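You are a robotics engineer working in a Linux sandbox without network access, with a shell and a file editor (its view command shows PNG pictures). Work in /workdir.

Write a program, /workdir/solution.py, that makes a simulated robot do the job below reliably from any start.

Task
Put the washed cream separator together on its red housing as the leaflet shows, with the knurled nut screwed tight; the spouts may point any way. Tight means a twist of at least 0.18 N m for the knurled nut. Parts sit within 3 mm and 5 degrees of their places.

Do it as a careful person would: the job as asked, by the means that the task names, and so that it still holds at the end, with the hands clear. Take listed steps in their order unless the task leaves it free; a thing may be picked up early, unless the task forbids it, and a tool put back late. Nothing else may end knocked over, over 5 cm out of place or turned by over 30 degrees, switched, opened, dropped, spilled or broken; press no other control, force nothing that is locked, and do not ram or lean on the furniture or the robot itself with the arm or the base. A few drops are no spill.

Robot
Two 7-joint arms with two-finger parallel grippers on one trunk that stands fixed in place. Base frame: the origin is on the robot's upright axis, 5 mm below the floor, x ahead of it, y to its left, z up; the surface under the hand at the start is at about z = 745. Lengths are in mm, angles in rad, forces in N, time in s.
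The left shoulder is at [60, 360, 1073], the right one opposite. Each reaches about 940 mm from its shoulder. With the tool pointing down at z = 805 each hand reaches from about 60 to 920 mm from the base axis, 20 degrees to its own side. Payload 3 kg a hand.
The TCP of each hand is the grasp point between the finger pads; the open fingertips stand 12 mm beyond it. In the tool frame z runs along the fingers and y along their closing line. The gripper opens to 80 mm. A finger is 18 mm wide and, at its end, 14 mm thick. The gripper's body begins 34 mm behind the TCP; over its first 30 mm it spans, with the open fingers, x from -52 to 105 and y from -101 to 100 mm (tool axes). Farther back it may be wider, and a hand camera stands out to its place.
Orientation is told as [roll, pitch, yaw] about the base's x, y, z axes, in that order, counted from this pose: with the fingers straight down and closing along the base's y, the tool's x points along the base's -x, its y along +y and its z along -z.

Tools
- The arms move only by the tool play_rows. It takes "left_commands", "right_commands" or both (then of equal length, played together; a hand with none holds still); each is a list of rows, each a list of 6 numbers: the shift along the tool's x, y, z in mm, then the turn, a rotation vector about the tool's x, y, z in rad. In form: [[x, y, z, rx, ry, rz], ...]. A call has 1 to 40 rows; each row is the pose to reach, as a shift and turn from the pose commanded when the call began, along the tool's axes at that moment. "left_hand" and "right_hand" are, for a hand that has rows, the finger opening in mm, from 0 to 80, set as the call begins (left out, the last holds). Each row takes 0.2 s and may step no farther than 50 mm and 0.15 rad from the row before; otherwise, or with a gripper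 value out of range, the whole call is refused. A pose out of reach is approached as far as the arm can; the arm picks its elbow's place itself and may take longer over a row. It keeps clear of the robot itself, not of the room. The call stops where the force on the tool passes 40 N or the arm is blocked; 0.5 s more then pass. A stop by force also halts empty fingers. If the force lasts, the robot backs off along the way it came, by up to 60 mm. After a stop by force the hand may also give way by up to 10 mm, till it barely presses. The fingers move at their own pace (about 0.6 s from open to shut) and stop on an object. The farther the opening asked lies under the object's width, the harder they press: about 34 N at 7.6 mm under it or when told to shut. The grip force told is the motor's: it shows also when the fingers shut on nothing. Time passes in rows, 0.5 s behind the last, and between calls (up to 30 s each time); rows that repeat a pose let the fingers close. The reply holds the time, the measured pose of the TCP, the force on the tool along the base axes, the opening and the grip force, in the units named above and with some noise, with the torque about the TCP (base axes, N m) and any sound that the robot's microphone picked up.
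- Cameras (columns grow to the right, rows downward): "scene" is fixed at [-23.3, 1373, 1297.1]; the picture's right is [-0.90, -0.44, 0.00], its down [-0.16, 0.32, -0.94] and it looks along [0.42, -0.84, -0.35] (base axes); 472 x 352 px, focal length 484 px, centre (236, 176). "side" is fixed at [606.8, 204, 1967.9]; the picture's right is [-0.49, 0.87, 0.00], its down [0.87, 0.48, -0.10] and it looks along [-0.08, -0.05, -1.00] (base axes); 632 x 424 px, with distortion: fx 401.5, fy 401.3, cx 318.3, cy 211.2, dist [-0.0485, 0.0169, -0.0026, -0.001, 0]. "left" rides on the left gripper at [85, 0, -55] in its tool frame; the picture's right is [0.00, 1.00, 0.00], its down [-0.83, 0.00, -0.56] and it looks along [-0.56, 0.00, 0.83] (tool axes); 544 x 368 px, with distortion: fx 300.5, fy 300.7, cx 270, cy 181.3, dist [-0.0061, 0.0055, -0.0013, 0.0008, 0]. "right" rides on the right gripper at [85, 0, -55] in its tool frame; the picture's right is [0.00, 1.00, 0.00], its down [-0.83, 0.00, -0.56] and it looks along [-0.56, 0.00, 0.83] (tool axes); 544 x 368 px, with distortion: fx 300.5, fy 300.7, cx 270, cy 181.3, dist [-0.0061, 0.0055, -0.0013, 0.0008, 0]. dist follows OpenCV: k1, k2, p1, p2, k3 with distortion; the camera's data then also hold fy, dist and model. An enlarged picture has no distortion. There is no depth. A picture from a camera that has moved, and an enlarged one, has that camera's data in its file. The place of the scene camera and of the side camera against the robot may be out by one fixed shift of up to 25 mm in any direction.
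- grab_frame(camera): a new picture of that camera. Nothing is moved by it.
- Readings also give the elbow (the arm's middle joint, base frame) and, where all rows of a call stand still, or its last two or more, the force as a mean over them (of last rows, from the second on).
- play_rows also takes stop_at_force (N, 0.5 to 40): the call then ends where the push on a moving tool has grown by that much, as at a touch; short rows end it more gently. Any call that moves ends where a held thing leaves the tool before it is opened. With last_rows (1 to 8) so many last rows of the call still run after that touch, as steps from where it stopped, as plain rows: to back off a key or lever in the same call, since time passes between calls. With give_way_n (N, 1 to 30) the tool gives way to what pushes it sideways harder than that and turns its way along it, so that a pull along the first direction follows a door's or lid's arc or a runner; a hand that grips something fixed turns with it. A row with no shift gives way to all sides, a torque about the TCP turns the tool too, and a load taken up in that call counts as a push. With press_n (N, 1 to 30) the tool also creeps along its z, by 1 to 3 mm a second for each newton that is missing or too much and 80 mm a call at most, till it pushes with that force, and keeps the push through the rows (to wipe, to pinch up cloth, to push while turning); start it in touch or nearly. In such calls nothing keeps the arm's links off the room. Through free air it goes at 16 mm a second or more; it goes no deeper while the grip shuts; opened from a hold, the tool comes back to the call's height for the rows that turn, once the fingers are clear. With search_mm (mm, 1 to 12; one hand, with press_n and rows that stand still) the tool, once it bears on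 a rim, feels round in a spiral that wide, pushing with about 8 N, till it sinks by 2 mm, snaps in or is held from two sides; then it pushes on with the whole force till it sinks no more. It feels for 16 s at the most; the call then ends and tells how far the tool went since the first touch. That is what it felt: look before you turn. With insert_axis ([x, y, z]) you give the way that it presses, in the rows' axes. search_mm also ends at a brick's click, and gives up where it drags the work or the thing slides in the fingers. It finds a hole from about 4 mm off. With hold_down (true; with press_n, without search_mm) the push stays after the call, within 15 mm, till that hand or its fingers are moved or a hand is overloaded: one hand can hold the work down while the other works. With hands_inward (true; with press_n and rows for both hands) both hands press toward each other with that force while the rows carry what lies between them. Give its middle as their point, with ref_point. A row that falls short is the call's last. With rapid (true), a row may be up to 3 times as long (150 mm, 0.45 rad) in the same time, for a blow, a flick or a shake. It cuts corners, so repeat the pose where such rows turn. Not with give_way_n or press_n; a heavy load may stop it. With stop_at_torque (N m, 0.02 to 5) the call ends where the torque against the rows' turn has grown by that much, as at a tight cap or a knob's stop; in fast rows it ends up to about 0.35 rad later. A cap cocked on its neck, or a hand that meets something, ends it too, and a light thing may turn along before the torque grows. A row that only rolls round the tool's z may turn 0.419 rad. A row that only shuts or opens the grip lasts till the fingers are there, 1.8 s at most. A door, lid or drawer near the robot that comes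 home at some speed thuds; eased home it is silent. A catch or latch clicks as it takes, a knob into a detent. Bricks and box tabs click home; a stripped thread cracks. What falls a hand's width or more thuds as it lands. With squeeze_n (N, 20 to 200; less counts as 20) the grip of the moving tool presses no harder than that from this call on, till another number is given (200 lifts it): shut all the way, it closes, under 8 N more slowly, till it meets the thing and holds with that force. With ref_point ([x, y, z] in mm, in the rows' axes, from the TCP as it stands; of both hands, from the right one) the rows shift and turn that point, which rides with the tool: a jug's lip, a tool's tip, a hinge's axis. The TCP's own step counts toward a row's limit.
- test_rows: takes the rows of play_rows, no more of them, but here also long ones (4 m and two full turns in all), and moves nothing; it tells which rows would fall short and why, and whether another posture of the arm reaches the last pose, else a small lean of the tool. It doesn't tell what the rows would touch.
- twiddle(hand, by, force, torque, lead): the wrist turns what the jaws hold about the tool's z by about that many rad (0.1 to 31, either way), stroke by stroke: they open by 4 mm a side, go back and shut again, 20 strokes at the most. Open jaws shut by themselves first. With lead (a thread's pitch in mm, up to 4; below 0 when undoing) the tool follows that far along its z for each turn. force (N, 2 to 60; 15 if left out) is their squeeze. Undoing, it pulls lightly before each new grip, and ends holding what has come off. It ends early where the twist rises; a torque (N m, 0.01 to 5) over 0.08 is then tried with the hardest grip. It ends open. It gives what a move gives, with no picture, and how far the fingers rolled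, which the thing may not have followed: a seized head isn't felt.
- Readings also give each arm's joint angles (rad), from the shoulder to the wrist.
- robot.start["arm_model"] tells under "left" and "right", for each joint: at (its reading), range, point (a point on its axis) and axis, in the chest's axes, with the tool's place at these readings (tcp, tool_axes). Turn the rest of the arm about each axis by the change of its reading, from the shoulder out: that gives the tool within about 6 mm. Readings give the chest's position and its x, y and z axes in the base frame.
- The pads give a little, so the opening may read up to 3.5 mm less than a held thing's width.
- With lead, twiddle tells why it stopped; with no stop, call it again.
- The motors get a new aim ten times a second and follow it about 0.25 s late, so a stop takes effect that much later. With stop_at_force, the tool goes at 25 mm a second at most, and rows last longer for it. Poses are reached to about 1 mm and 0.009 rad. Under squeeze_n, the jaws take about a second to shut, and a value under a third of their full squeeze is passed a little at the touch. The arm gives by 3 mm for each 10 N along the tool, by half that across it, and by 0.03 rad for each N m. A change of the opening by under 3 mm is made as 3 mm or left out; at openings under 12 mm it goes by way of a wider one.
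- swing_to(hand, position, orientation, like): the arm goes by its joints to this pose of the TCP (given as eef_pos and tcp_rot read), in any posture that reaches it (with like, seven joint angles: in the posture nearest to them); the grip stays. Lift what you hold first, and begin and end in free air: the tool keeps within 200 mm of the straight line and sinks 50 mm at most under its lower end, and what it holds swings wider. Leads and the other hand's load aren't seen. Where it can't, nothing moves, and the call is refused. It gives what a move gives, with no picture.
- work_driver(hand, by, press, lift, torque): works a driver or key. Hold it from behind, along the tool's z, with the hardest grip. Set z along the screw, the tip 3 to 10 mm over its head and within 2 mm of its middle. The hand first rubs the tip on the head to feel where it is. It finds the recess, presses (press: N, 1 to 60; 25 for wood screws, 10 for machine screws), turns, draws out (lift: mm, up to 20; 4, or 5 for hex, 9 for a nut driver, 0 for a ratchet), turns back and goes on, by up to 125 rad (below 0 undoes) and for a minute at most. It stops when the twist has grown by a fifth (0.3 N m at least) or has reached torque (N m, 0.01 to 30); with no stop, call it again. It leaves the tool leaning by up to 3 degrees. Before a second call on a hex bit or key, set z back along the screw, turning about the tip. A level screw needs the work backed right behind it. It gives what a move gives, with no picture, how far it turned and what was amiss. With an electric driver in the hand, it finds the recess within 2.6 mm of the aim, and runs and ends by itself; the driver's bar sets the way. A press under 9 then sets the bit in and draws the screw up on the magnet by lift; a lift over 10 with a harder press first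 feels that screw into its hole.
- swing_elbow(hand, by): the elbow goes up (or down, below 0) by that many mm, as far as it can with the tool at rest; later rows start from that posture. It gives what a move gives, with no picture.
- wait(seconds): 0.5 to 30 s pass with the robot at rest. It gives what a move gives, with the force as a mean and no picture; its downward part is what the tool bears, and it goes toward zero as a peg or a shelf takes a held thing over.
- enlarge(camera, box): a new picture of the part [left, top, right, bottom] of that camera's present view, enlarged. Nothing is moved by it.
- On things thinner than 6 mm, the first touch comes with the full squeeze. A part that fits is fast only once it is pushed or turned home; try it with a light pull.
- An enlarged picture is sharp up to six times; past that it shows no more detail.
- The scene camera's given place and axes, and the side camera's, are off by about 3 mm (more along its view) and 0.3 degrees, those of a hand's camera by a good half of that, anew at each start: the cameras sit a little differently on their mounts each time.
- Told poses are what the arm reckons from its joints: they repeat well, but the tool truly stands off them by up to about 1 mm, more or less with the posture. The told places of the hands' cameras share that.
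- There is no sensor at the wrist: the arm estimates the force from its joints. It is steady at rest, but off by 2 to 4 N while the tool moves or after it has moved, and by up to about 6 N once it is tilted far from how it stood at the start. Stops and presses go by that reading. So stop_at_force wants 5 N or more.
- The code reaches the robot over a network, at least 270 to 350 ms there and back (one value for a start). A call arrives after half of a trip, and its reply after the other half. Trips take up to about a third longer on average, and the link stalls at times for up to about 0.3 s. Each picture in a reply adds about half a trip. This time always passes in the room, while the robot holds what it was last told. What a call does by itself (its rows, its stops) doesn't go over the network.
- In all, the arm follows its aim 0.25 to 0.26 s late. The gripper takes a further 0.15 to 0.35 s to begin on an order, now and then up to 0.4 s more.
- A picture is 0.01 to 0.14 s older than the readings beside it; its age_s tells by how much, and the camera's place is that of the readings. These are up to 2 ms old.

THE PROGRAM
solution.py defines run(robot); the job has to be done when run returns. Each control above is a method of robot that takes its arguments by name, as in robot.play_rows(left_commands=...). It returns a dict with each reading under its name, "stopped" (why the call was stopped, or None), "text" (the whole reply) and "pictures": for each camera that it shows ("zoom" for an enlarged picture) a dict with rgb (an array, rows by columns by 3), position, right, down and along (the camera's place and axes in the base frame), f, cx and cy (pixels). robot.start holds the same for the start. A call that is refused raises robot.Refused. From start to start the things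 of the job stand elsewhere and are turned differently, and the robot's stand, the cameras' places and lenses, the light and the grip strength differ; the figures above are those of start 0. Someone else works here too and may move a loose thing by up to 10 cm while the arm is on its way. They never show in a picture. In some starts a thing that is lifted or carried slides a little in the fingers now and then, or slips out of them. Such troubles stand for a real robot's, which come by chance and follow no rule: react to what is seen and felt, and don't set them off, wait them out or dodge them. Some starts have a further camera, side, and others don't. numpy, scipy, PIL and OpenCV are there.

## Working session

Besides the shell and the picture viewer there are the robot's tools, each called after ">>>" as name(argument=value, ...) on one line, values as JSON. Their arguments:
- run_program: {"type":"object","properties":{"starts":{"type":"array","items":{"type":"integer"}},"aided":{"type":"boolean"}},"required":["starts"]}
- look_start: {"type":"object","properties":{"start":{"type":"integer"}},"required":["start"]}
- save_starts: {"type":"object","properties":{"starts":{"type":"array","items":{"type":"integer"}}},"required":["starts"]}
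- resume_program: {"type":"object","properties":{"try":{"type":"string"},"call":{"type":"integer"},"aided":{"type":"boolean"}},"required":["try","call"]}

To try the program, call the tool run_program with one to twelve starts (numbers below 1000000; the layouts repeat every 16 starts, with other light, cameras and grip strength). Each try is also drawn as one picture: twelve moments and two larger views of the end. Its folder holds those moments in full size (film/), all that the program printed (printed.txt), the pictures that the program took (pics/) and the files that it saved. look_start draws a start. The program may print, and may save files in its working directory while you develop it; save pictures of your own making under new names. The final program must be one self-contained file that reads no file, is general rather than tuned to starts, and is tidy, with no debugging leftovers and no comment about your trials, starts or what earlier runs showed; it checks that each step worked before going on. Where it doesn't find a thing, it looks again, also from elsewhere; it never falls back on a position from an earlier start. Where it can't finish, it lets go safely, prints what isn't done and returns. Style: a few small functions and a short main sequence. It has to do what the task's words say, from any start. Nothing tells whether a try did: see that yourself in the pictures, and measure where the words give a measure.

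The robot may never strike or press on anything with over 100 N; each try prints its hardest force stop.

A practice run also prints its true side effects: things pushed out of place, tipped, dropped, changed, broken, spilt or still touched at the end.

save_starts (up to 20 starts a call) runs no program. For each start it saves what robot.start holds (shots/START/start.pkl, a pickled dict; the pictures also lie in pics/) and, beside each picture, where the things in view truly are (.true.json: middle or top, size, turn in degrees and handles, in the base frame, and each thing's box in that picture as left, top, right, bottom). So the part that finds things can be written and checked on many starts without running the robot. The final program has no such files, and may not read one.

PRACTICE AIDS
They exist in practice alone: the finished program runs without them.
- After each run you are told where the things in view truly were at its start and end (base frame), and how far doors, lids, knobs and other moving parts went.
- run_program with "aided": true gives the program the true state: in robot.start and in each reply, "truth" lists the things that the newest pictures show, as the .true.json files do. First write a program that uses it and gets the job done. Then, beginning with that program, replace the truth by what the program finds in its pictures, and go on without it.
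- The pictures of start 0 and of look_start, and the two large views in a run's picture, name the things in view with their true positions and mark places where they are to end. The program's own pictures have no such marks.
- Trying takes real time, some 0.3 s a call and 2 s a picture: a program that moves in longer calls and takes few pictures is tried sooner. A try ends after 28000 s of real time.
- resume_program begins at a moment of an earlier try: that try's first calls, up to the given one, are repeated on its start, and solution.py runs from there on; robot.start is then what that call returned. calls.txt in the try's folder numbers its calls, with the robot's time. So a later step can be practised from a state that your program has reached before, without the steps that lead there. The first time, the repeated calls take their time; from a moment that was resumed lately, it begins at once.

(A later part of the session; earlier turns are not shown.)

View /workdir/pics/m1.png

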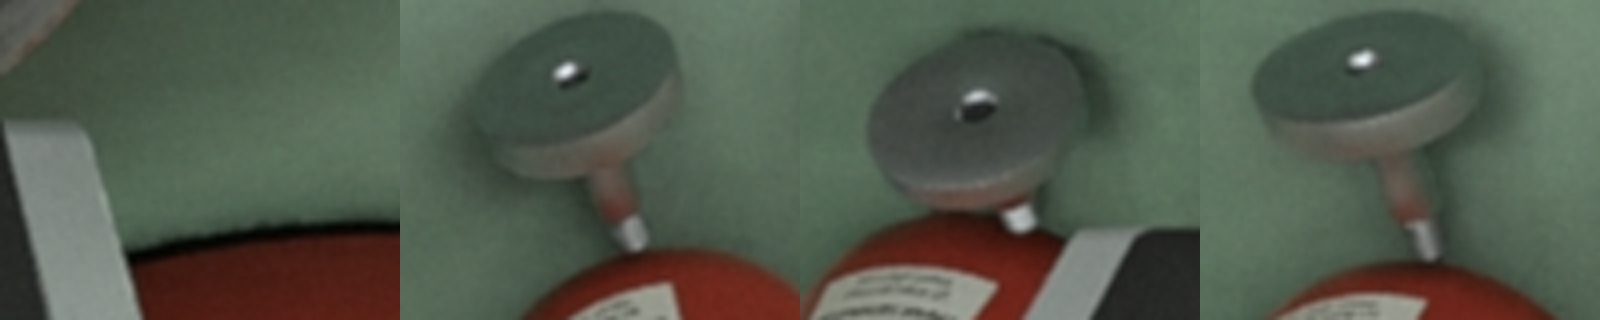

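```bash
cd /workdir && ls && wc -l src/* && cat mk.sh && cat src/a_parts.py src/b_view.py
```

```text
base.py
dev.py
e1.py
exp1.py
exp2.py
exp3.py
exp4.py
exp5.py
exp6.py
exp7.py
exp8.py
exp_common.py
exp_state.py
hooks.py
lg.sh
meas.py
meas2.py
meas3.py
mk.sh
mont.py
o0
o1
old
pics
refine.py
runs
shots
sm.sh
solution.py
src
st1.py
st2.py
start0
sub.py
sv.py
t1.py
t2.py
t3.py
t4.py
t5.py
t6.py
truth.py
  212 src/a_parts.py
  173 src/b_view.py
  206 src/c_hand.py
  129 src/d_bench.py
   88 src/e_plan.py
  227 src/f_act.py
  102 src/g_main.py
 1137 total
cat src/[a-y]_*.py "$@" > solution.py
"""Assemble the cream separator on its red housing, in the leaflet's order.

Every part is a solid of revolution. The hand cameras find it by fitting its circular
edges: on the table, again in the fingers, and once more on its seat.
Poses are 4 x 4 matrices in the base frame (mm); a part's origin is the middle of its foot.
"""
from collections import Counter
from contextlib import suppress
from dataclasses import dataclass, replace
from functools import cached_property, lru_cache
from itertools import combinations_with_replacement, product

import cv2
import numpy as np
from scipy.spatial.transform import Rotation

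RNG = np.random.default_rng(0)


class Trouble(Exception):
    """A step did not work."""


# ---------------------------------------------------------------- poses

def pose(place=(0, 0, 0), turn=(0, 0, 0)):
    matrix = np.eye(4)
    matrix[:3, :3], matrix[:3, 3] = Rotation.from_rotvec(turn).as_matrix(), place
    return matrix


def apply(matrix, points):
    return np.asarray(points) @ matrix[:3, :3].T + matrix[:3, 3]


def raised(matrix, by):
    return pose((0, 0, by)) @ matrix


def turn_of(matrix):
    return Rotation.from_matrix(matrix[:3, :3]).as_rotvec()


def yaw_of(matrix):
    return np.arctan2(-matrix[0, 1], matrix[1, 1])


def turned(matrix, by):
    """The pose turned on the spot about the upright."""
    return pose(matrix[:3, 3], (0, 0, by)) @ pose(-matrix[:3, 3]) @ matrix


def tilt_of(matrix):
    return np.arccos(np.clip(matrix[2, 2], -1, 1))


def unit(vectors):
    return vectors / np.maximum(np.linalg.norm(vectors, axis=-1, keepdims=True), 1e-9)


def apart(a, b):
    """Level distance between two poses."""
    return np.hypot(*(a - b)[:2, 3])


def circles(rims, count):
    """Points and tangents of level circles, given as (radius, height)."""
    angle = np.linspace(0, 2 * np.pi, count, endpoint=False)
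    outward = np.column_stack([np.cos(angle), np.sin(angle), 0 * angle])
    return np.vstack([outward * r + (0, 0, z) for r, z in rims]), np.tile(np.cross((0, 0, 1), outward), (len(rims), 1))


inv = np.linalg.inv
DOWN = pose(turn=(0, np.pi, 0))


# ---------------------------------------------------------------- the parts

@dataclass
class Grip:
    radius: float           # of the wall that is pinched; 0 for a grip across the middle
    height: float           # of the contact on the part
    beyond: float           # how far beyond the TCP the contact lies
    width: float            # what the opening reads with the part held
    opening: float
    lean: float = 0.3       # the most that the tool may lean to gain reach
    slant: float = 0.0      # of the wall

    def depth(self, part):
        """How far the fingertips reach down past the part's top."""
        return part.height - self.height + 12 - self.beyond

    def tool(self, at, yaw, side=1, lean=0.0):
        """The tool's pose for this grip on a part at `at`."""
        wall = pose(turn=(0, 0, yaw - yaw_of(at))) @ pose((0, side * self.radius, self.height), (-side * self.slant, 0, 0))
        return at @ wall @ pose(turn=(0, -lean, 0)) @ DOWN @ pose((0, 0, -self.beyond))


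@dataclass
class Bar:
    """A spout's pipe, or the rest under the ring: a block along the part's x."""
    low: tuple
    high: tuple
    hues: tuple

    def distances(self, points):
        outside = np.maximum(self.low - points, points - self.high)
        return np.linalg.norm(np.maximum(outside, 0), axis=-1) + np.minimum(outside.max(-1), 0)


@dataclass(eq=False)
class Part:
    name: str
    outline: list           # cross-section, as (radius, height)
    rims: list              # the circles that show as edges
    grips: list             # the last one is for where it lies right on the table
    hues: tuple = None      # None for grey, white and black
    bar: Bar = None
    cord: float = 0.0       # radius of a round section about the rims

    @property
    def radius(self):
        return max(r for r, _ in self.outline)

    @property
    def height(self):
        return max(z for _, z in self.outline)

    @cached_property
    def points(self):
        pipe = [np.linspace(self.bar.low, np.multiply(self.bar.high, (1, 1, 0)), 8)] if self.bar and not self.cord else []
        return np.vstack([circles(self.outline, 16)[0], *pipe])

    @cached_property
    def section(self):
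        """Signed distance to the outline, at four cells to the mm, from 40 mm under the foot."""
        solid = np.zeros((900, 640), np.uint8)
        cv2.fillPoly(solid, [np.round(np.add(self.outline, (0, 40)) * 4).astype(np.int32)], 1)
        return (cv2.distanceTransform(1 - solid, cv2.DIST_L2, 5) - cv2.distanceTransform(solid, cv2.DIST_L2, 5)) / 4

    def distances(self, points):
        x, y, z = np.moveaxis(points, -1, 0)
        row, column = np.clip((z + 40) * 4 + 0.5, 0, 899), np.clip(np.hypot(x, y) * 4 + 0.5, 0, 639)
        to_body = self.section[row.astype(int), column.astype(int)]
        return np.minimum(to_body, self.bar.distances(points)) if self.bar else to_body


RED, ORANGE, WOOD, YELLOW, BLUE = (-20, 18), (10, 37), (10, 55), (32, 70), (190, 240)
HOUSING = Part("housing",
               [(0, 0), (80, 0), (80, 30), (60, 85), (60, 115), (55, 115), (55, 85), (16, 85), (16, 93), (5, 93),
                (5, 107), (3, 111), (0, 111)],
               [(60, 115), (55, 115), (16, 93), (3, 111)], [], RED)
BASE = Part("bowl base",
            [(0, 0), (37.8, 0), (37.8, 15.5), (35, 15.5), (35, 6), (24, 6), (13, 21), (10, 21), (10, 66), (8, 68),
             (8, 84), (6.3, 86), (0, 86)],
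            [(37.8, 14.8), (24.2, 6), (4.6, 86), (37.8, 0)], [Grip(0, 55, 3, 19.6, 40)])
RING = Part("rubber ring", [(29, 2.4), (31.5, 0), (34, 2.4), (31.5, 4.8)], [(31.4, 2.4)],
            [Grip(31.4, 2.4, 6.5, 5.2, 12, lean=0.6, slant=0.25), Grip(31.4, 2.4, 8.5, 5.2, 14)],
            bar=Bar((-45, -11, -12), (45, 11, 0), WOOD), cord=2.4)
DISC = Part("cone disc",
            [(26, 0), (27.7, 0.5), (16.1, 15.2), (14.6, 15.2), (14.6, 19), (10.8, 19), (10.8, 13.5), (15, 13.5)],
            [(10.8, 19), (14.6, 19), (27.7, 0.5)], [Grip(0, 18, 10.6, 28, 42, lean=0.1)])
NECKED = Part("necked disc", [(26, 0), (27.7, 0.5), (14.5, 16.5), (14.5, 33), (10.8, 33), (10.8, 14), (15, 14)],
              [(10.8, 33), (14.5, 33), (27.7, 0.5)], [Grip(0, 26, 5, 28.7, 46)])
HOOD = Part("bowl hood",
            [(31, 0), (34, 0), (34, 26), (19, 46), (19, 62), (8.7, 62), (8.7, 58), (16, 58), (16, 45), (31, 25)],
            [(8.7, 62), (19, 62), (19, 46), (34, 26), (34, 0)], [Grip(0, 54, 6, 37.4, 56)])
NUT = Part("knurled nut", [(8.2, 0), (16, 0), (16, 12), (8.2, 12)],
           [(8.2, 12), (16, 12), (16.2, 0)], [Grip(0, 8, 6, 31.5, 46)], YELLOW)
SKIM = Part("skim milk spout",
            [(42, 0), (54, 0), (54, 7), (58, 7), (58, 37), (55, 37), (55, 10), (42, 10), (42, 21), (33.7, 33),
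             (31.3, 33), (39, 21)],
            [(58, 37), (55, 37), (31.3, 33), (58, 7)], [Grip(56.5, 34, 8.5, 3.4, 12)],
            BLUE, Bar((60, -10, 4), (146, 10, 28), BLUE))
CREAM = Part("cream spout",
             [(35, 0), (54, 0), (54, 7), (58, 7), (58, 45), (55, 45), (55, 10), (35, 10), (25.5, 24), (23, 24),
              (32, 10)],
             [(58, 45), (55, 45), (23, 24), (58, 7)], [Grip(56.5, 37, 4, 3.4, 14)],
             YELLOW, Bar((60, -10, 4), (146, 10, 28), YELLOW))
CHAMBER = Part("float chamber",
               [(5, 7), (51, 7), (51, 0), (54, 0), (54, 4), (58, 4), (58, 43), (55, 43), (55, 10), (32, 10), (32, 29),
                (29, 29), (29, 10), (5, 10)],
               [(58, 43), (55, 43), (32, 29), (29, 29)], [Grip(56.5, 35, 4, 3.2, 14)])
FLOAT = Part("float", [(0, 0), (24, 0), (26, 3), (26, 14), (22, 17), (7, 17), (7, 29), (0, 29)],
             [(26, 14), (7, 29), (26, 3)], [Grip(0, 24, 7, 13, 21)], ORANGE)
TANK = Part("milk tank",
            [(4.5, 6), (51, 6), (51, 0), (54, 0), (54, 7), (58, 7), (92.3, 38), (110.3, 115), (115.2, 115),
             (115.2, 118), (107.2, 118), (89.5, 38.5), (55.5, 9), (4.5, 9)],
            [(115.2, 118), (107.2, 118), (4.5, 9), (89.5, 38.5), (92.3, 38)],
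            [Grip(104.3, 98, 3, 3.6, 36, lean=0.1, slant=0.235)])

# The leaflet's steps: each part, and the height of its seat over the housing's foot
# (for the nut: where it takes its thread).
STEPS = [(BASE, 93), (RING, 99), (DISC, 102), (DISC, 108), (DISC, 114), (DISC, 120), (NECKED, 126), (HOOD, 103),
         (NUT, 176), (SKIM, 108), (CREAM, 138), (CHAMBER, 176), (FLOAT, 186), (TANK, 212)]


@dataclass(eq=False)
class Thing:
    """A part at a pose, and the share of its edges that a picture showed there."""
    part: Part
    at: np.ndarray
    support: float = 0.0

    @property
    def top(self):
        return self.at[2, 3] + self.part.height

    def distances(self, points):
        return self.part.distances(apply(inv(self.at), points))


# ---------------------------------------------------------------- seeing

BINS = 8    # edge directions told apart


class View:
    """A hand camera's picture, with the distance to the nearest edge of each direction."""

    def __init__(self, picture, camera, tool, opening):
        self.rgb, self.f, self.middle = picture["rgb"], picture["f"], (picture["cx"], picture["cy"])
        self.camera, self.tool, self.opening = camera, tool, opening

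    def project(self, points):
        local = apply(inv(self.camera), points)
        return local[..., :2] / np.maximum(local[..., 2:], 1) * self.f + self.middle

    def sample(self, image, points):
        pixels = np.round(self.project(points)).astype(int)
        return image[np.clip(pixels[..., 1], 0, len(image) - 1), np.clip(pixels[..., 0], 0, image.shape[1] - 1)]

    @cached_property
    def free(self):
        """Where the picture shows the room: not its border, not the fingers."""
        mask = np.zeros(self.rgb.shape[:2], np.uint8)
        mask[3:-3, 3:-3] = 1
        for block in ([(0, 12.5), (14.5, 12.5), (0, -6.5), (15.5, -6.5)], [(7, -5), (16, -5), (17, -34), (36, -34)]):
            for sign in (-1, 1):
                corners = [(x, sign * (self.opening / 2 + y - 0.5), z) for y, z in block for x in (-10, 10)]
                pixels = self.project(apply(self.tool, corners)).astype(np.int32)
                cv2.fillConvexPoly(mask, cv2.convexHull(pixels), 0)
        return mask > 0

    @cached_property
    def gaps(self):
        smooth = cv2.GaussianBlur(np.sqrt(self.rgb.astype(np.float32) + 6), (0, 0), 0.8 if self.f < 450 else 1.2)
        dx, dy = (cv2.Sobel(smooth, cv2.CV_32F, *order) * 100 for order in ((1, 0), (0, 1)))
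        channel = np.argmax(dx ** 2 + dy ** 2, axis=2)[..., None]
        dx, dy = (np.take_along_axis(d, channel, 2)[..., 0] for d in (dx, dy))
        grain = max(np.percentile(np.hypot(dx, dy), 40), 12)
        edges = cv2.Canny(dx.astype(np.int16), dy.astype(np.int16), 2 * grain, 4 * grain, L2gradient=True) > 0
        angle = 2 * np.arctan2(dy, dx)
        along = [edges & (np.cos(angle - 2 * np.pi * i / BINS) > 0.72) for i in range(BINS)]
        return np.vstack([cv2.distanceTransform((~m).astype(np.uint8), cv2.DIST_L2, 5) for m in along])

    def directions(self, points, tangents):
        step = self.project(points + tangents) - self.project(points)
        return np.round(np.arctan2(step[..., 0], -step[..., 1]) * BINS / np.pi) % BINS

    def misses(self, points, directions):
        """Pixels from each of the points (poses x points x 3) to an edge that runs its way."""
        rows, columns = self.rgb.shape[:2]
        pixels = self.project(points).astype(np.float32)
        inside = np.clip(pixels, 0, np.float32([columns - 1, rows - 1]))
        stacked = (inside[..., 1] + directions * rows).astype(np.float32)
        return cv2.remap(self.gaps, inside[..., 0], stacked, cv2.INTER_LINEAR) + np.abs(pixels - inside).sum(-1)

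    def likeness(self, points, tangents):
        """For each set of points: how much more the picture's edges run along them than across."""
        directions = self.directions(points, tangents)
        along, across = (np.clip(1.2 - self.misses(points, (directions + turn) % BINS) / 2.5, 0, 1).mean(1)
                         for turn in (0, BINS // 2))
        return along - 0.6 * across

    def tint(self, hues):
        """The picture's saturation where its hue lies between these two, else 0."""
        hue, saturation, _ = cv2.split(cv2.cvtColor(cv2.blur(np.float32(self.rgb), (3, 3)), cv2.COLOR_RGB2HSV))
        return saturation * ((hue - hues[0]) % 360 < hues[1] - hues[0]) * self.free

    def scale(self, point):
        """Pixels to the mm at a point."""
        return self.f / max(apply(inv(self.camera), point)[2], 30)


def rim_points(view, thing, others=()):
    """Points and tangents, in the thing's frame, of those of its rims that the view shows."""
    points, tangents = circles(thing.part.rims, 720)
    steps = view.project(apply(thing.at, points + tangents)) - view.project(apply(thing.at, points))
    weights = np.sqrt(np.linalg.norm(steps, axis=1) * np.hypot(*points[:, :2].T))
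    weights = np.cumsum(weights * view.sample(view.free, apply(thing.at, points)))
    chosen = np.unique(np.searchsorted(weights, np.linspace(0, weights[-1], 240)))
    points, tangents = points[chosen], tangents[chosen]
    if thing.part.cord:
        aside = unit(np.cross(tangents, points - (inv(thing.at) @ view.camera)[:3, 3]))
        points = points + thing.part.cord * aside * np.resize((1, -1), (len(points), 1))
    placed = apply(thing.at, points)
    rays = placed[:, None] + unit(view.camera[:3, 3] - placed)[:, None] * np.arange(1, 200)[:, None]
    open_rays = [body.distances(rays).min(1) > -0.4 for body in (thing, *others)]
    shown = np.all([view.sample(view.free, placed), *open_rays], axis=0)
    return points[shown], tangents[shown]


def align(view, points, tangents, at, spread, pivot, draws):
    """The pose near `at` that lays the points on the picture's edges (cross-entropy search).

    `spread` tells how far it may shift along and turn about its own axes, the turns about `pivot`.
    """
    directions = view.directions(apply(at, points), tangents @ at[:3, :3].T)
    scale, arms = view.scale(apply(at, points.mean(0))), points - pivot
    mean, covariance, reach = np.zeros(6), np.eye(6), max(3, 0.6 * scale * max(spread))
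    for count in [draws] + [300] * 13:
        trials = RNG.multivariate_normal(mean, covariance, count)
        steps = trials * spread
        moved = arms @ Rotation.from_rotvec(steps[:, 3:]).as_matrix().transpose(0, 2, 1) + steps[:, None, :3]
        misses = view.misses(apply(at, moved + pivot), directions)
        cost = np.minimum(misses, reach).mean(1) + 0.01 * (trials ** 2).sum(1)
        best = trials[np.argsort(cost)[:30]]
        covariance = 0.8 * (best - mean).T @ (best - mean) / len(best) + 0.1 * covariance
        mean, reach = best.mean(0), max(2.5, 0.7 * reach)
    return at @ pose(pivot + (mean * spread)[:3], (mean * spread)[3:]) @ pose(-pivot)


def support(view, points, tangents, at):
    """The share of the points that lie on an edge of the picture."""
    if len(points) < 20:
        return 0.0
    placed = apply(at, points)
    misses = view.misses(placed[None], view.directions(placed, tangents @ at[:3, :3].T))
    return float(np.mean(misses < max(1.2, 0.4 * view.scale(placed.mean(0)))))


def fit(view, thing, spread, others=(), pivot=None):
    """The thing as the picture shows it, near where it is expected."""
    pivot = np.array((0, 0, thing.part.height) if pivot is None else pivot, float)
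    results = []
    while len(results) < 3 and not any(result.support > 0.9 for result in results):
        found = Thing(thing.part, thing.at)
        for narrow, draws in ((spread, 2000), (np.minimum(spread, (1.5, 1.5, 3, 0.03, 0.03, 0)), 300)):
            points, tangents = rim_points(view, found, others)
            if len(points) >= 20:
                found.at = align(view, points, tangents, found.at, np.array(narrow), pivot, draws)
        found.support = support(view, *rim_points(view, found, others), found.at)
        results.append(found)
    return max(results, key=lambda result: result.support)


def candidates(view, part, level):
    """Where the picture may show a part that stands at that level, the likeliest first."""
    coloured = view.tint(part.hues) > 0.42 if part.hues else view.tint((0, 360)) < 0.42
    pixels = np.argwhere((view.free & (cv2.blur(np.float32(coloured), (25, 25)) > 0.08))[::2, ::2])[:, ::-1] * 2
    rays = np.column_stack([(pixels - view.middle) / view.f, np.ones(len(pixels))]) @ view.camera[:3, :3].T
    rays = rays[unit(rays)[:, 2] < -0.45]
    places = view.camera[:3, 3] + rays * (level + part.height - view.camera[2, 3]) / rays[:, 2:] - (0, 0, part.height)
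    rims = {(r + side * part.cord, z) for r, z in part.rims[:3] for side in (-1, 1)}
    for count, kept in ((7, 1500), (32, 300)):
        points, tangents = circles(rims, count)
        scores = np.concatenate([[]] + [view.likeness(places[i:i + 5000, None] + points, tangents)
                                        for i in range(0, len(places), 5000)])
        best = np.argsort(-scores)[:kept]
        places, scores = places[best], scores[best]
    peaks = []
    for place, score in zip(places, scores):
        if all(np.linalg.norm(place - peak.at[:3, 3]) > part.radius for peak in peaks):
            peaks.append(Thing(part, pose(place), score))
    return peaks


def along_bar(view, thing):
    """The thing's pose, turned to where the picture shows its bar."""
    bar = thing.part.bar
    points = list(product(np.arange(bar.low[0], bar.high[0], 4), (-8, 0, 8), [(bar.low[2] + bar.high[2]) / 2]))
    tint = view.tint(bar.hues)
    ways = [turned(thing.at, angle) for angle in np.arange(0, 2 * np.pi, 0.05)]
    return max(ways, key=lambda way: view.sample(tint, apply(way, points)).mean())


def pad_edges(opening):
    """Points and tangents of the edges of the black finger pads, in the tool frame."""
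    lines = [((8.8, 9.45, -4), (8.8, 9.45, 8)), ((-6, 8.2, -5.6), (7, 8.2, -5.6)), ((-8.7, 2, -5.6), (-8.7, 7, -5.6))]
    ends = np.array([(np.add(line, (0, opening / 2, 0))) * (1, sign, 1) for line in lines for sign in (-1, 1)])
    points = np.vstack([np.linspace(a, b, 20) for a, b in ends])
    return points, np.repeat(unit(ends[:, 1] - ends[:, 0]), 20, axis=0)
```

```bash
cd /workdir && cat src/c_hand.py src/d_bench.py
```

```text
# ---------------------------------------------------------------- a hand

def camera_pose(picture):
    axes = np.column_stack([picture[axis] for axis in ("right", "down", "along")])
    return pose(picture["position"], Rotation.from_matrix(axes).as_rotvec())


@lru_cache
def hand_points(opening):
    """Points of the fingers, the palm, the box on its back, the camera and the wrist, in the tool frame."""
    gap = opening / 2
    blocks = [((-8, gap, -5), (8, gap + 14, 12), 8), ((-11, gap + 13, -34), (11, gap + 25, -22), 12),
              ((-19, 0, -35), (19, 101, -34), 9), ((-28, 0, -105), (28, 101, -70), 35),
              ((-52, 0, -82), (-28, 16, -46), 18), ((82, 0, -75), (110, 14, -50), 15),
              ((-45, 0, -150), (65, 70, -115), 40)]
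    half = np.vstack([list(product(*(np.linspace(a, b, int(np.ceil((b - a) / step)) + 1) for a, b in zip(low, high))))
                      for low, high, step in blocks])
    return np.vstack([half, half * (1, -1, 1)])


def clearance(points, things):
    return min((thing.distances(points).min() for thing in things), default=np.inf)


def lines(corners, step):
    """Poses along straight lines from corner to corner, each line eased in and out."""
    poses = []
    for start, goal in zip(corners, corners[1:]):
        change = inv(start) @ goal
        shift, turn = change[:3, 3], turn_of(change)
        count = int(np.ceil(max(np.linalg.norm(shift) / step, np.linalg.norm(turn) / 0.135, 1e-6)))
        shares = [1.0] if count == 1 else np.append(np.arange(count) + 0.5, count) / count
        poses += [start @ pose(shift * share, turn * share) for share in shares]
    return poses


class Hand:
    def __init__(self, robot, side):
        self.robot, self.side, self.sign = robot, side, 1 if side == "left" else -1
        self.reply, self.picture = robot.start, robot.start["pictures"][side]
        self.shoulder = np.add(robot.start["chest position"], robot.start["arm_model"][side]["point"][0])
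        self.roll_range = robot.start["arm_model"][side]["range"][6]
        self.rest = pose(self.shoulder + (320, 40, 70)) @ DOWN
        self.aim = self.pose
        self.told_mount = self.mount = inv(self.pose) @ camera_pose(self.picture)
        self.load = None    # what the fingers hold, with its pose in the tool frame

    def reading(self, name):
        return np.array(self.reply[f"{self.side}_{name}"], float)

    @property
    def pose(self):
        return pose(self.reading("eef_pos"), Rotation.from_euler("xyz", self.reading("tcp_rot")).as_rotvec()) @ DOWN

    @property
    def opening(self):
        return float(self.reading("opening"))

    def bearing(self, at):
        x, y = at[:2, 3] - self.shoulder[:2]
        return np.arctan2(y, x)

    def roll(self, tool):
        """About what the last joint reads at this pose."""
        return (self.sign * (yaw_of(tool) - self.bearing(tool)) + 3.9) % (2 * np.pi) - 3.9

    def wrist(self, tool):
        x, y, _ = apply(inv(tool), self.shoulder)
        return apply(tool, 88 * unit(np.array((x, y, 0))) - (0, 0, 207))

    def wrist_points(self, tool):
        return self.wrist(tool) + circles([(70, -55)], 12)[0]

    def strain(self, tool):
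        """0 where the arm is at ease, rising as it is stretched or folded, infinite out of reach."""
        span = np.linalg.norm(self.wrist(tool) - self.shoulder)
        return max(0, span - 685, (245 - span) / 2) / 20 if 188 < span < 712 else np.inf

    def rows(self, poses):
        changes = [inv(self.aim) @ goal for goal in poses]
        rows = np.array([[*change[:3, 3], *turn_of(change)] for change in changes])
        rows[:, 5] = np.unwrap(rows[:, 5])
        return {f"{self.side}_commands": rows.tolist()}

    def play(self, poses, opening=None, **options):
        """One call of rows through these poses. A stop is trouble, unless it is the touch that was asked for."""
        if opening is not None:
            options[f"{self.side}_hand"] = float(opening)
        try:
            self.reply = self.robot.play_rows(**self.rows(poses), **options)
        except self.robot.Refused as refusal:
            raise Trouble(str(refusal)) from refusal
        stop, error = self.reply["stopped"], inv(self.pose) @ poses[-1]
        if stop and "as was asked" in stop:
            way = unit((poses[-1] - self.aim)[:3, 3])
            self.aim = pose(way * (way @ (self.pose - self.aim)[:3, 3])) @ self.aim
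        elif stop or np.linalg.norm(error[:3, 3]) > 8 or np.linalg.norm(turn_of(error)) > 0.1:
            self.aim = self.pose
            raise Trouble(stop or f"the {self.side} hand fell short")
        else:
            self.aim = poses[-1]

    def follow(self, poses, **options):
        for first in range(0, len(poses), 22):
            self.play(poses[first:first + 22], **options)
            if self.reply["stopped"]:
                break

    def move(self, *goals, step=45, **options):
        self.follow(lines([self.aim, *goals], step), **options)

    def feel(self, goal):
        """Go slowly to the goal, or till something is touched. Tells how much of the way is left."""
        way, start = (goal - self.aim)[:3, 3], self.pose
        lefts = [left for left in [*range(300, 4, -4), 4, 3, 2, 1] if left < np.linalg.norm(way)] + [0]
        self.move(*[pose(-left * unit(way)) @ goal for left in lefts], stop_at_force=8)
        return (way - (self.pose - start)[:3, 3]) @ unit(way)

    def settle(self, goal):
        self.move(goal, step=15)
        self.trim(goal)

    def trim(self, goal):
        """Take out the error that friction leaves."""
        for _ in range(3):
            error = (goal - self.pose)[:3, 3]
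            if np.abs(error).max() < 0.4:
                break
            self.play([pose(np.clip(0.7 * error, -1, 1)) @ self.aim] * 2)

    def anchor(self):
        """In free air: bring the reckoned aim back to the measured pose, so that errors don't add up."""
        error = inv(self.aim) @ self.pose
        self.aim = self.aim @ pose(error[:3, 3], turn_of(error) / 3)

    def route(self, start, end):
        """Corners of the way between two poses, such that the wrist rolls within its range."""
        yaw = self.bearing(end) - self.bearing(start) + self.sign * (self.roll(end) - self.roll(start))
        halfway = [turned(pose((end - start)[:3, 3] / 2) @ start, yaw / 2)] if abs(yaw) > 2.5 else []
        return [start, *halfway, end]

    def travel(self, goal, level, opening=None):
        """Go up, across and down to the goal, the hand and its load passing over that level."""
        start, *corners = self.route(self.over(self.aim, level), self.over(goal, level))
        if not np.allclose(start, self.aim):
            self.move(start, step=30)
        self.move(*corners, goal, opening=opening)
        self.anchor()

    def points(self):
        """Points of the hand and its load, in the tool frame."""
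        load = [apply(self.load.at, self.load.part.points)] if self.load else []
        return np.vstack([hand_points(40), *load])

    def over(self, tool, level):
        return raised(tool, max(0, level - apply(tool, self.points())[:, 2].min()))

    def grip(self, opening):
        self.play([self.aim] * 3, opening)

    def look(self, points=None):
        """A picture, enlarged on the points if some are given."""
        size = np.array(self.picture["rgb"].shape[1::-1])
        low, high = np.zeros(2), size
        if points is not None:
            pixels = np.clip(View(self.picture, self.pose @ self.mount, self.pose, 0).project(points), 0, size)
            span = size * np.clip((np.ptp(pixels, axis=0) / size).max(), 0.18, 1)
            low = np.clip((pixels.min(0) + pixels.max(0) - span) / 2, 0, size - span)
            high = low + span
        picture = self.robot.enlarge(camera=self.side, box=[int(v) for v in (*low, *high)])["pictures"]["zoom"]
        tool = camera_pose(picture) @ inv(self.told_mount)
        return View(picture, tool @ self.mount, tool, self.opening)

    def look_at(self, *things):
        rims = [[(r + 10, z + extra) for r, z in thing.part.rims for extra in (-4, 4)] for thing in things]
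        return self.look(np.vstack([apply(thing.at, circles(wider, 12)[0]) for thing, wider in zip(things, rims)]))

    def look_at_load(self, around=(), also=()):
        """Measure anew how the load lies in the fingers. Gives the picture."""
        part = self.load.part
        if not -2.5 < self.opening - part.grips[0].width < 3:
            raise Trouble(f"the {part.name} is not held as it should be")
        view = self.look_at(Thing(part, self.pose @ self.load.at), *also)
        expected = best = Thing(part, view.tool @ self.load.at)
        for shift, tilt in ((0.7, 0.012), (2, 0.06), (5, 0.2)):
            seen = fit(view, expected, (shift, shift, shift, tilt, tilt, 0), around, pivot=inv(self.load.at)[:3, 3])
            best = seen if seen.support > best.support + 0.08 else best
            if best.support > 0.85:
                break
        if best.support < 0.6:
            raise Trouble(f"the {part.name} does not show in the fingers")
        self.load = Thing(part, inv(view.tool) @ best.at)
        return view

    def calibrate(self):
        """Find how the camera truly sits on its mount, from where it sees the finger pads."""
        for opening in (40, 30, 50):
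            self.grip(opening)
            points, tangents = pad_edges(self.opening)
            view = self.look(apply(self.pose, points * 1.3))
            seen = align(view, points, tangents, view.tool, np.array((2.5, 2.5, 2.5, 0, 0, 0)), np.zeros(3), 4000)
            if support(view, points, tangents, seen) > 0.6:
                self.mount = inv(seen) @ view.camera
                return


# ---------------------------------------------------------------- what is where

LOOKOUTS = [(400, 380), (640, 250), (400, -330), (640, -220), (420, -20), (640, -450), (420, 20), (600, 560)]


def overlaps(thing, others):
    return any(apart(thing.at, other.at) < max(thing.part.radius, other.part.radius) for other in others)


class Bench:
    """The two hands, the stack from the housing up, and the loose things that have been seen."""

    def __init__(self, robot):
        self.hands = [Hand(robot, "left"), Hand(robot, "right")]
        self.stack, self.loose, self.on_table = [], [], []
        self.tries = 0      # how often the present step has been begun before

    @property
    def table(self):
        return self.stack[0].at[2, 3] if self.stack else 745

    @property
    def clear(self):
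        """The level over which nothing is in the way."""
        return max([self.table + TANK.height] + [thing.top for thing in self.stack]) + 20

    @property
    def rim(self):
        """The uppermost of the parts that make up the stack's outer wall."""
        return [thing for thing in self.stack if thing.part.radius > 50][-1]

    def seat(self, height):
        return pose((*self.rim.at[:2, 3], self.table + height))

    def other(self, hand):
        return self.hands[hand is self.hands[0]]

    def nearer(self, at):
        return min(self.hands, key=lambda hand: apart(hand.rest, at))

    def park(self, hand):
        if np.linalg.norm(hand.aim - hand.rest) > 12:
            hand.travel(hand.rest, self.clear)

    def go(self, hand, goal, opening=None):
        self.park(self.other(hand))
        hand.travel(goal, self.clear, opening)

    def skim(self, hand, tool):
        """The pose at the least height at which the hand and its load keep clear of everything."""
        tool = hand.over(raised(tool, -500), self.table + 22)
        points = np.vstack([apply(tool, hand.points()), hand.wrist_points(tool)])
        near = [thing for thing in self.stack + self.loose if apart(thing.at, tool) < 400]
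        lifts = [next((lift + 8 for lift in np.arange(thing.top - self.table, -8, -8)
                       if thing.distances(points + (0, 0, lift)).min() < 18), 0) for thing in near]
        return raised(tool, max([0, *lifts]))

    def carry(self, hand, goal):
        """Take the load to the goal low over whatever lies on the way, so that it cannot fall far."""
        path = [self.skim(hand, tool) for tool in [hand.aim, *lines(hand.route(hand.aim, goal), 30)]]
        heights = [tool[2, 3] for tool in path]
        path = [raised(tool, max(heights[max(i - 1, 0):i + 2]) - heights[i]) for i, tool in enumerate(path)]
        hand.move(*path[:-1], goal, step=35)
        hand.anchor()

    def search(self, parts):
        """Look down from one place after the other. Tells whether all these parts have been seen."""
        places = list(LOOKOUTS)
        while Counter(parts) - Counter(thing.part for thing in self.loose):
            if not places:
                return False
            self.scan(places.pop(0))
        return True

    def scan(self, place):
        """Look down on a place and note the things that are new."""
        hand = self.hands[int(place[1] < 0)]
        way = np.array((place[0], max(place[1], -380))) - hand.shoulder[:2]
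        post = pose((*hand.shoulder[:2] + unit(way) * np.clip(np.hypot(*way), 330, 600), self.table + 400))
        self.go(hand, turned(post, hand.bearing(pose((*place, 0)))) @ pose(turn=(0, 0.25, 0)) @ DOWN, 80)
        view = hand.look()
        parts = Counter([HOUSING] + [part for part, _ in STEPS]) - Counter(thing.part for thing in self.stack)
        guesses = [guess for part in parts for guess in candidates(view, part, self.table) if guess.support > 0.5]
        guesses.sort(key=lambda guess: -guess.support)
        tried, misses = [], 0
        for guess in guesses:
            known = self.stack + self.loose
            if misses > 3 or guess in tried or overlaps(guess, known) or len(rim_points(view, guess, known)[0]) < 80:
                continue
            rivals = [rival for rival in guesses if rival.support > guess.support - 0.2
                      and apart(rival.at, guess.at) < 40]
            tried += rivals
            close = hand.look_at(*rivals)
            best = max((fit(close, rival, (4, 4, 6, 0, 0, 0), known) for rival in rivals), key=lambda t: t.support)
            if best.support < 0.75 or overlaps(best, known):
                misses += 1
                continue
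            self.loose.append(replace(best, at=along_bar(view, best)) if best.part.bar else best)
            self.on_table.append(best.at)

    def measure_stack(self, hand, rise=0.0):
        """Look at the stack's rim from close by."""
        for yaw in (0, 0.6, -0.6):
            post = pose((*self.rim.at[:2, 3], self.rim.top + 85), (0, 0, hand.bearing(self.rim.at) + yaw))
            leaning = [post @ pose((-20 - 150 * lean, 0, 0), (0, -lean, 0)) @ DOWN for lean in (0, 0.15, 0.3)]
            self.go(hand, hand.over(min(leaning, key=hand.strain), self.clear), 80)
            if self.follow_rim(hand.look_at(self.rim), (3, 3, rise, 0, 0, 0)):
                return True
        return False

    def follow_rim(self, view, spread, load=()):
        """Shift the stack to where this picture shows its rim, if it shows enough of it."""
        others = [thing for thing in (*load, *self.stack) if thing is not self.rim]
        seen = fit(view, self.rim, spread, others)
        if seen.support < 0.7 or len(rim_points(view, seen, others)[0]) < 50:
            return False
        shift = pose((seen.at - self.rim.at)[:3, 3])
        for thing in self.stack:
            thing.at = shift @ thing.at
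        return True

    def free_places(self, part):
        """Places for a part on the table, in front of the housing and amid those where things have stood."""
        places = [pose((*(a + b)[:2, 3] / 2, self.table)) for a, b in combinations_with_replacement(self.on_table, 2)]
        around = circles([(r, 10) for r in np.linspace(0, part.radius, 6)], 24)[0]
        return [place for place in places if place[0, 3] < self.rim.at[0, 3]
                and clearance(apply(place, around), self.stack + self.loose) > 30]
```

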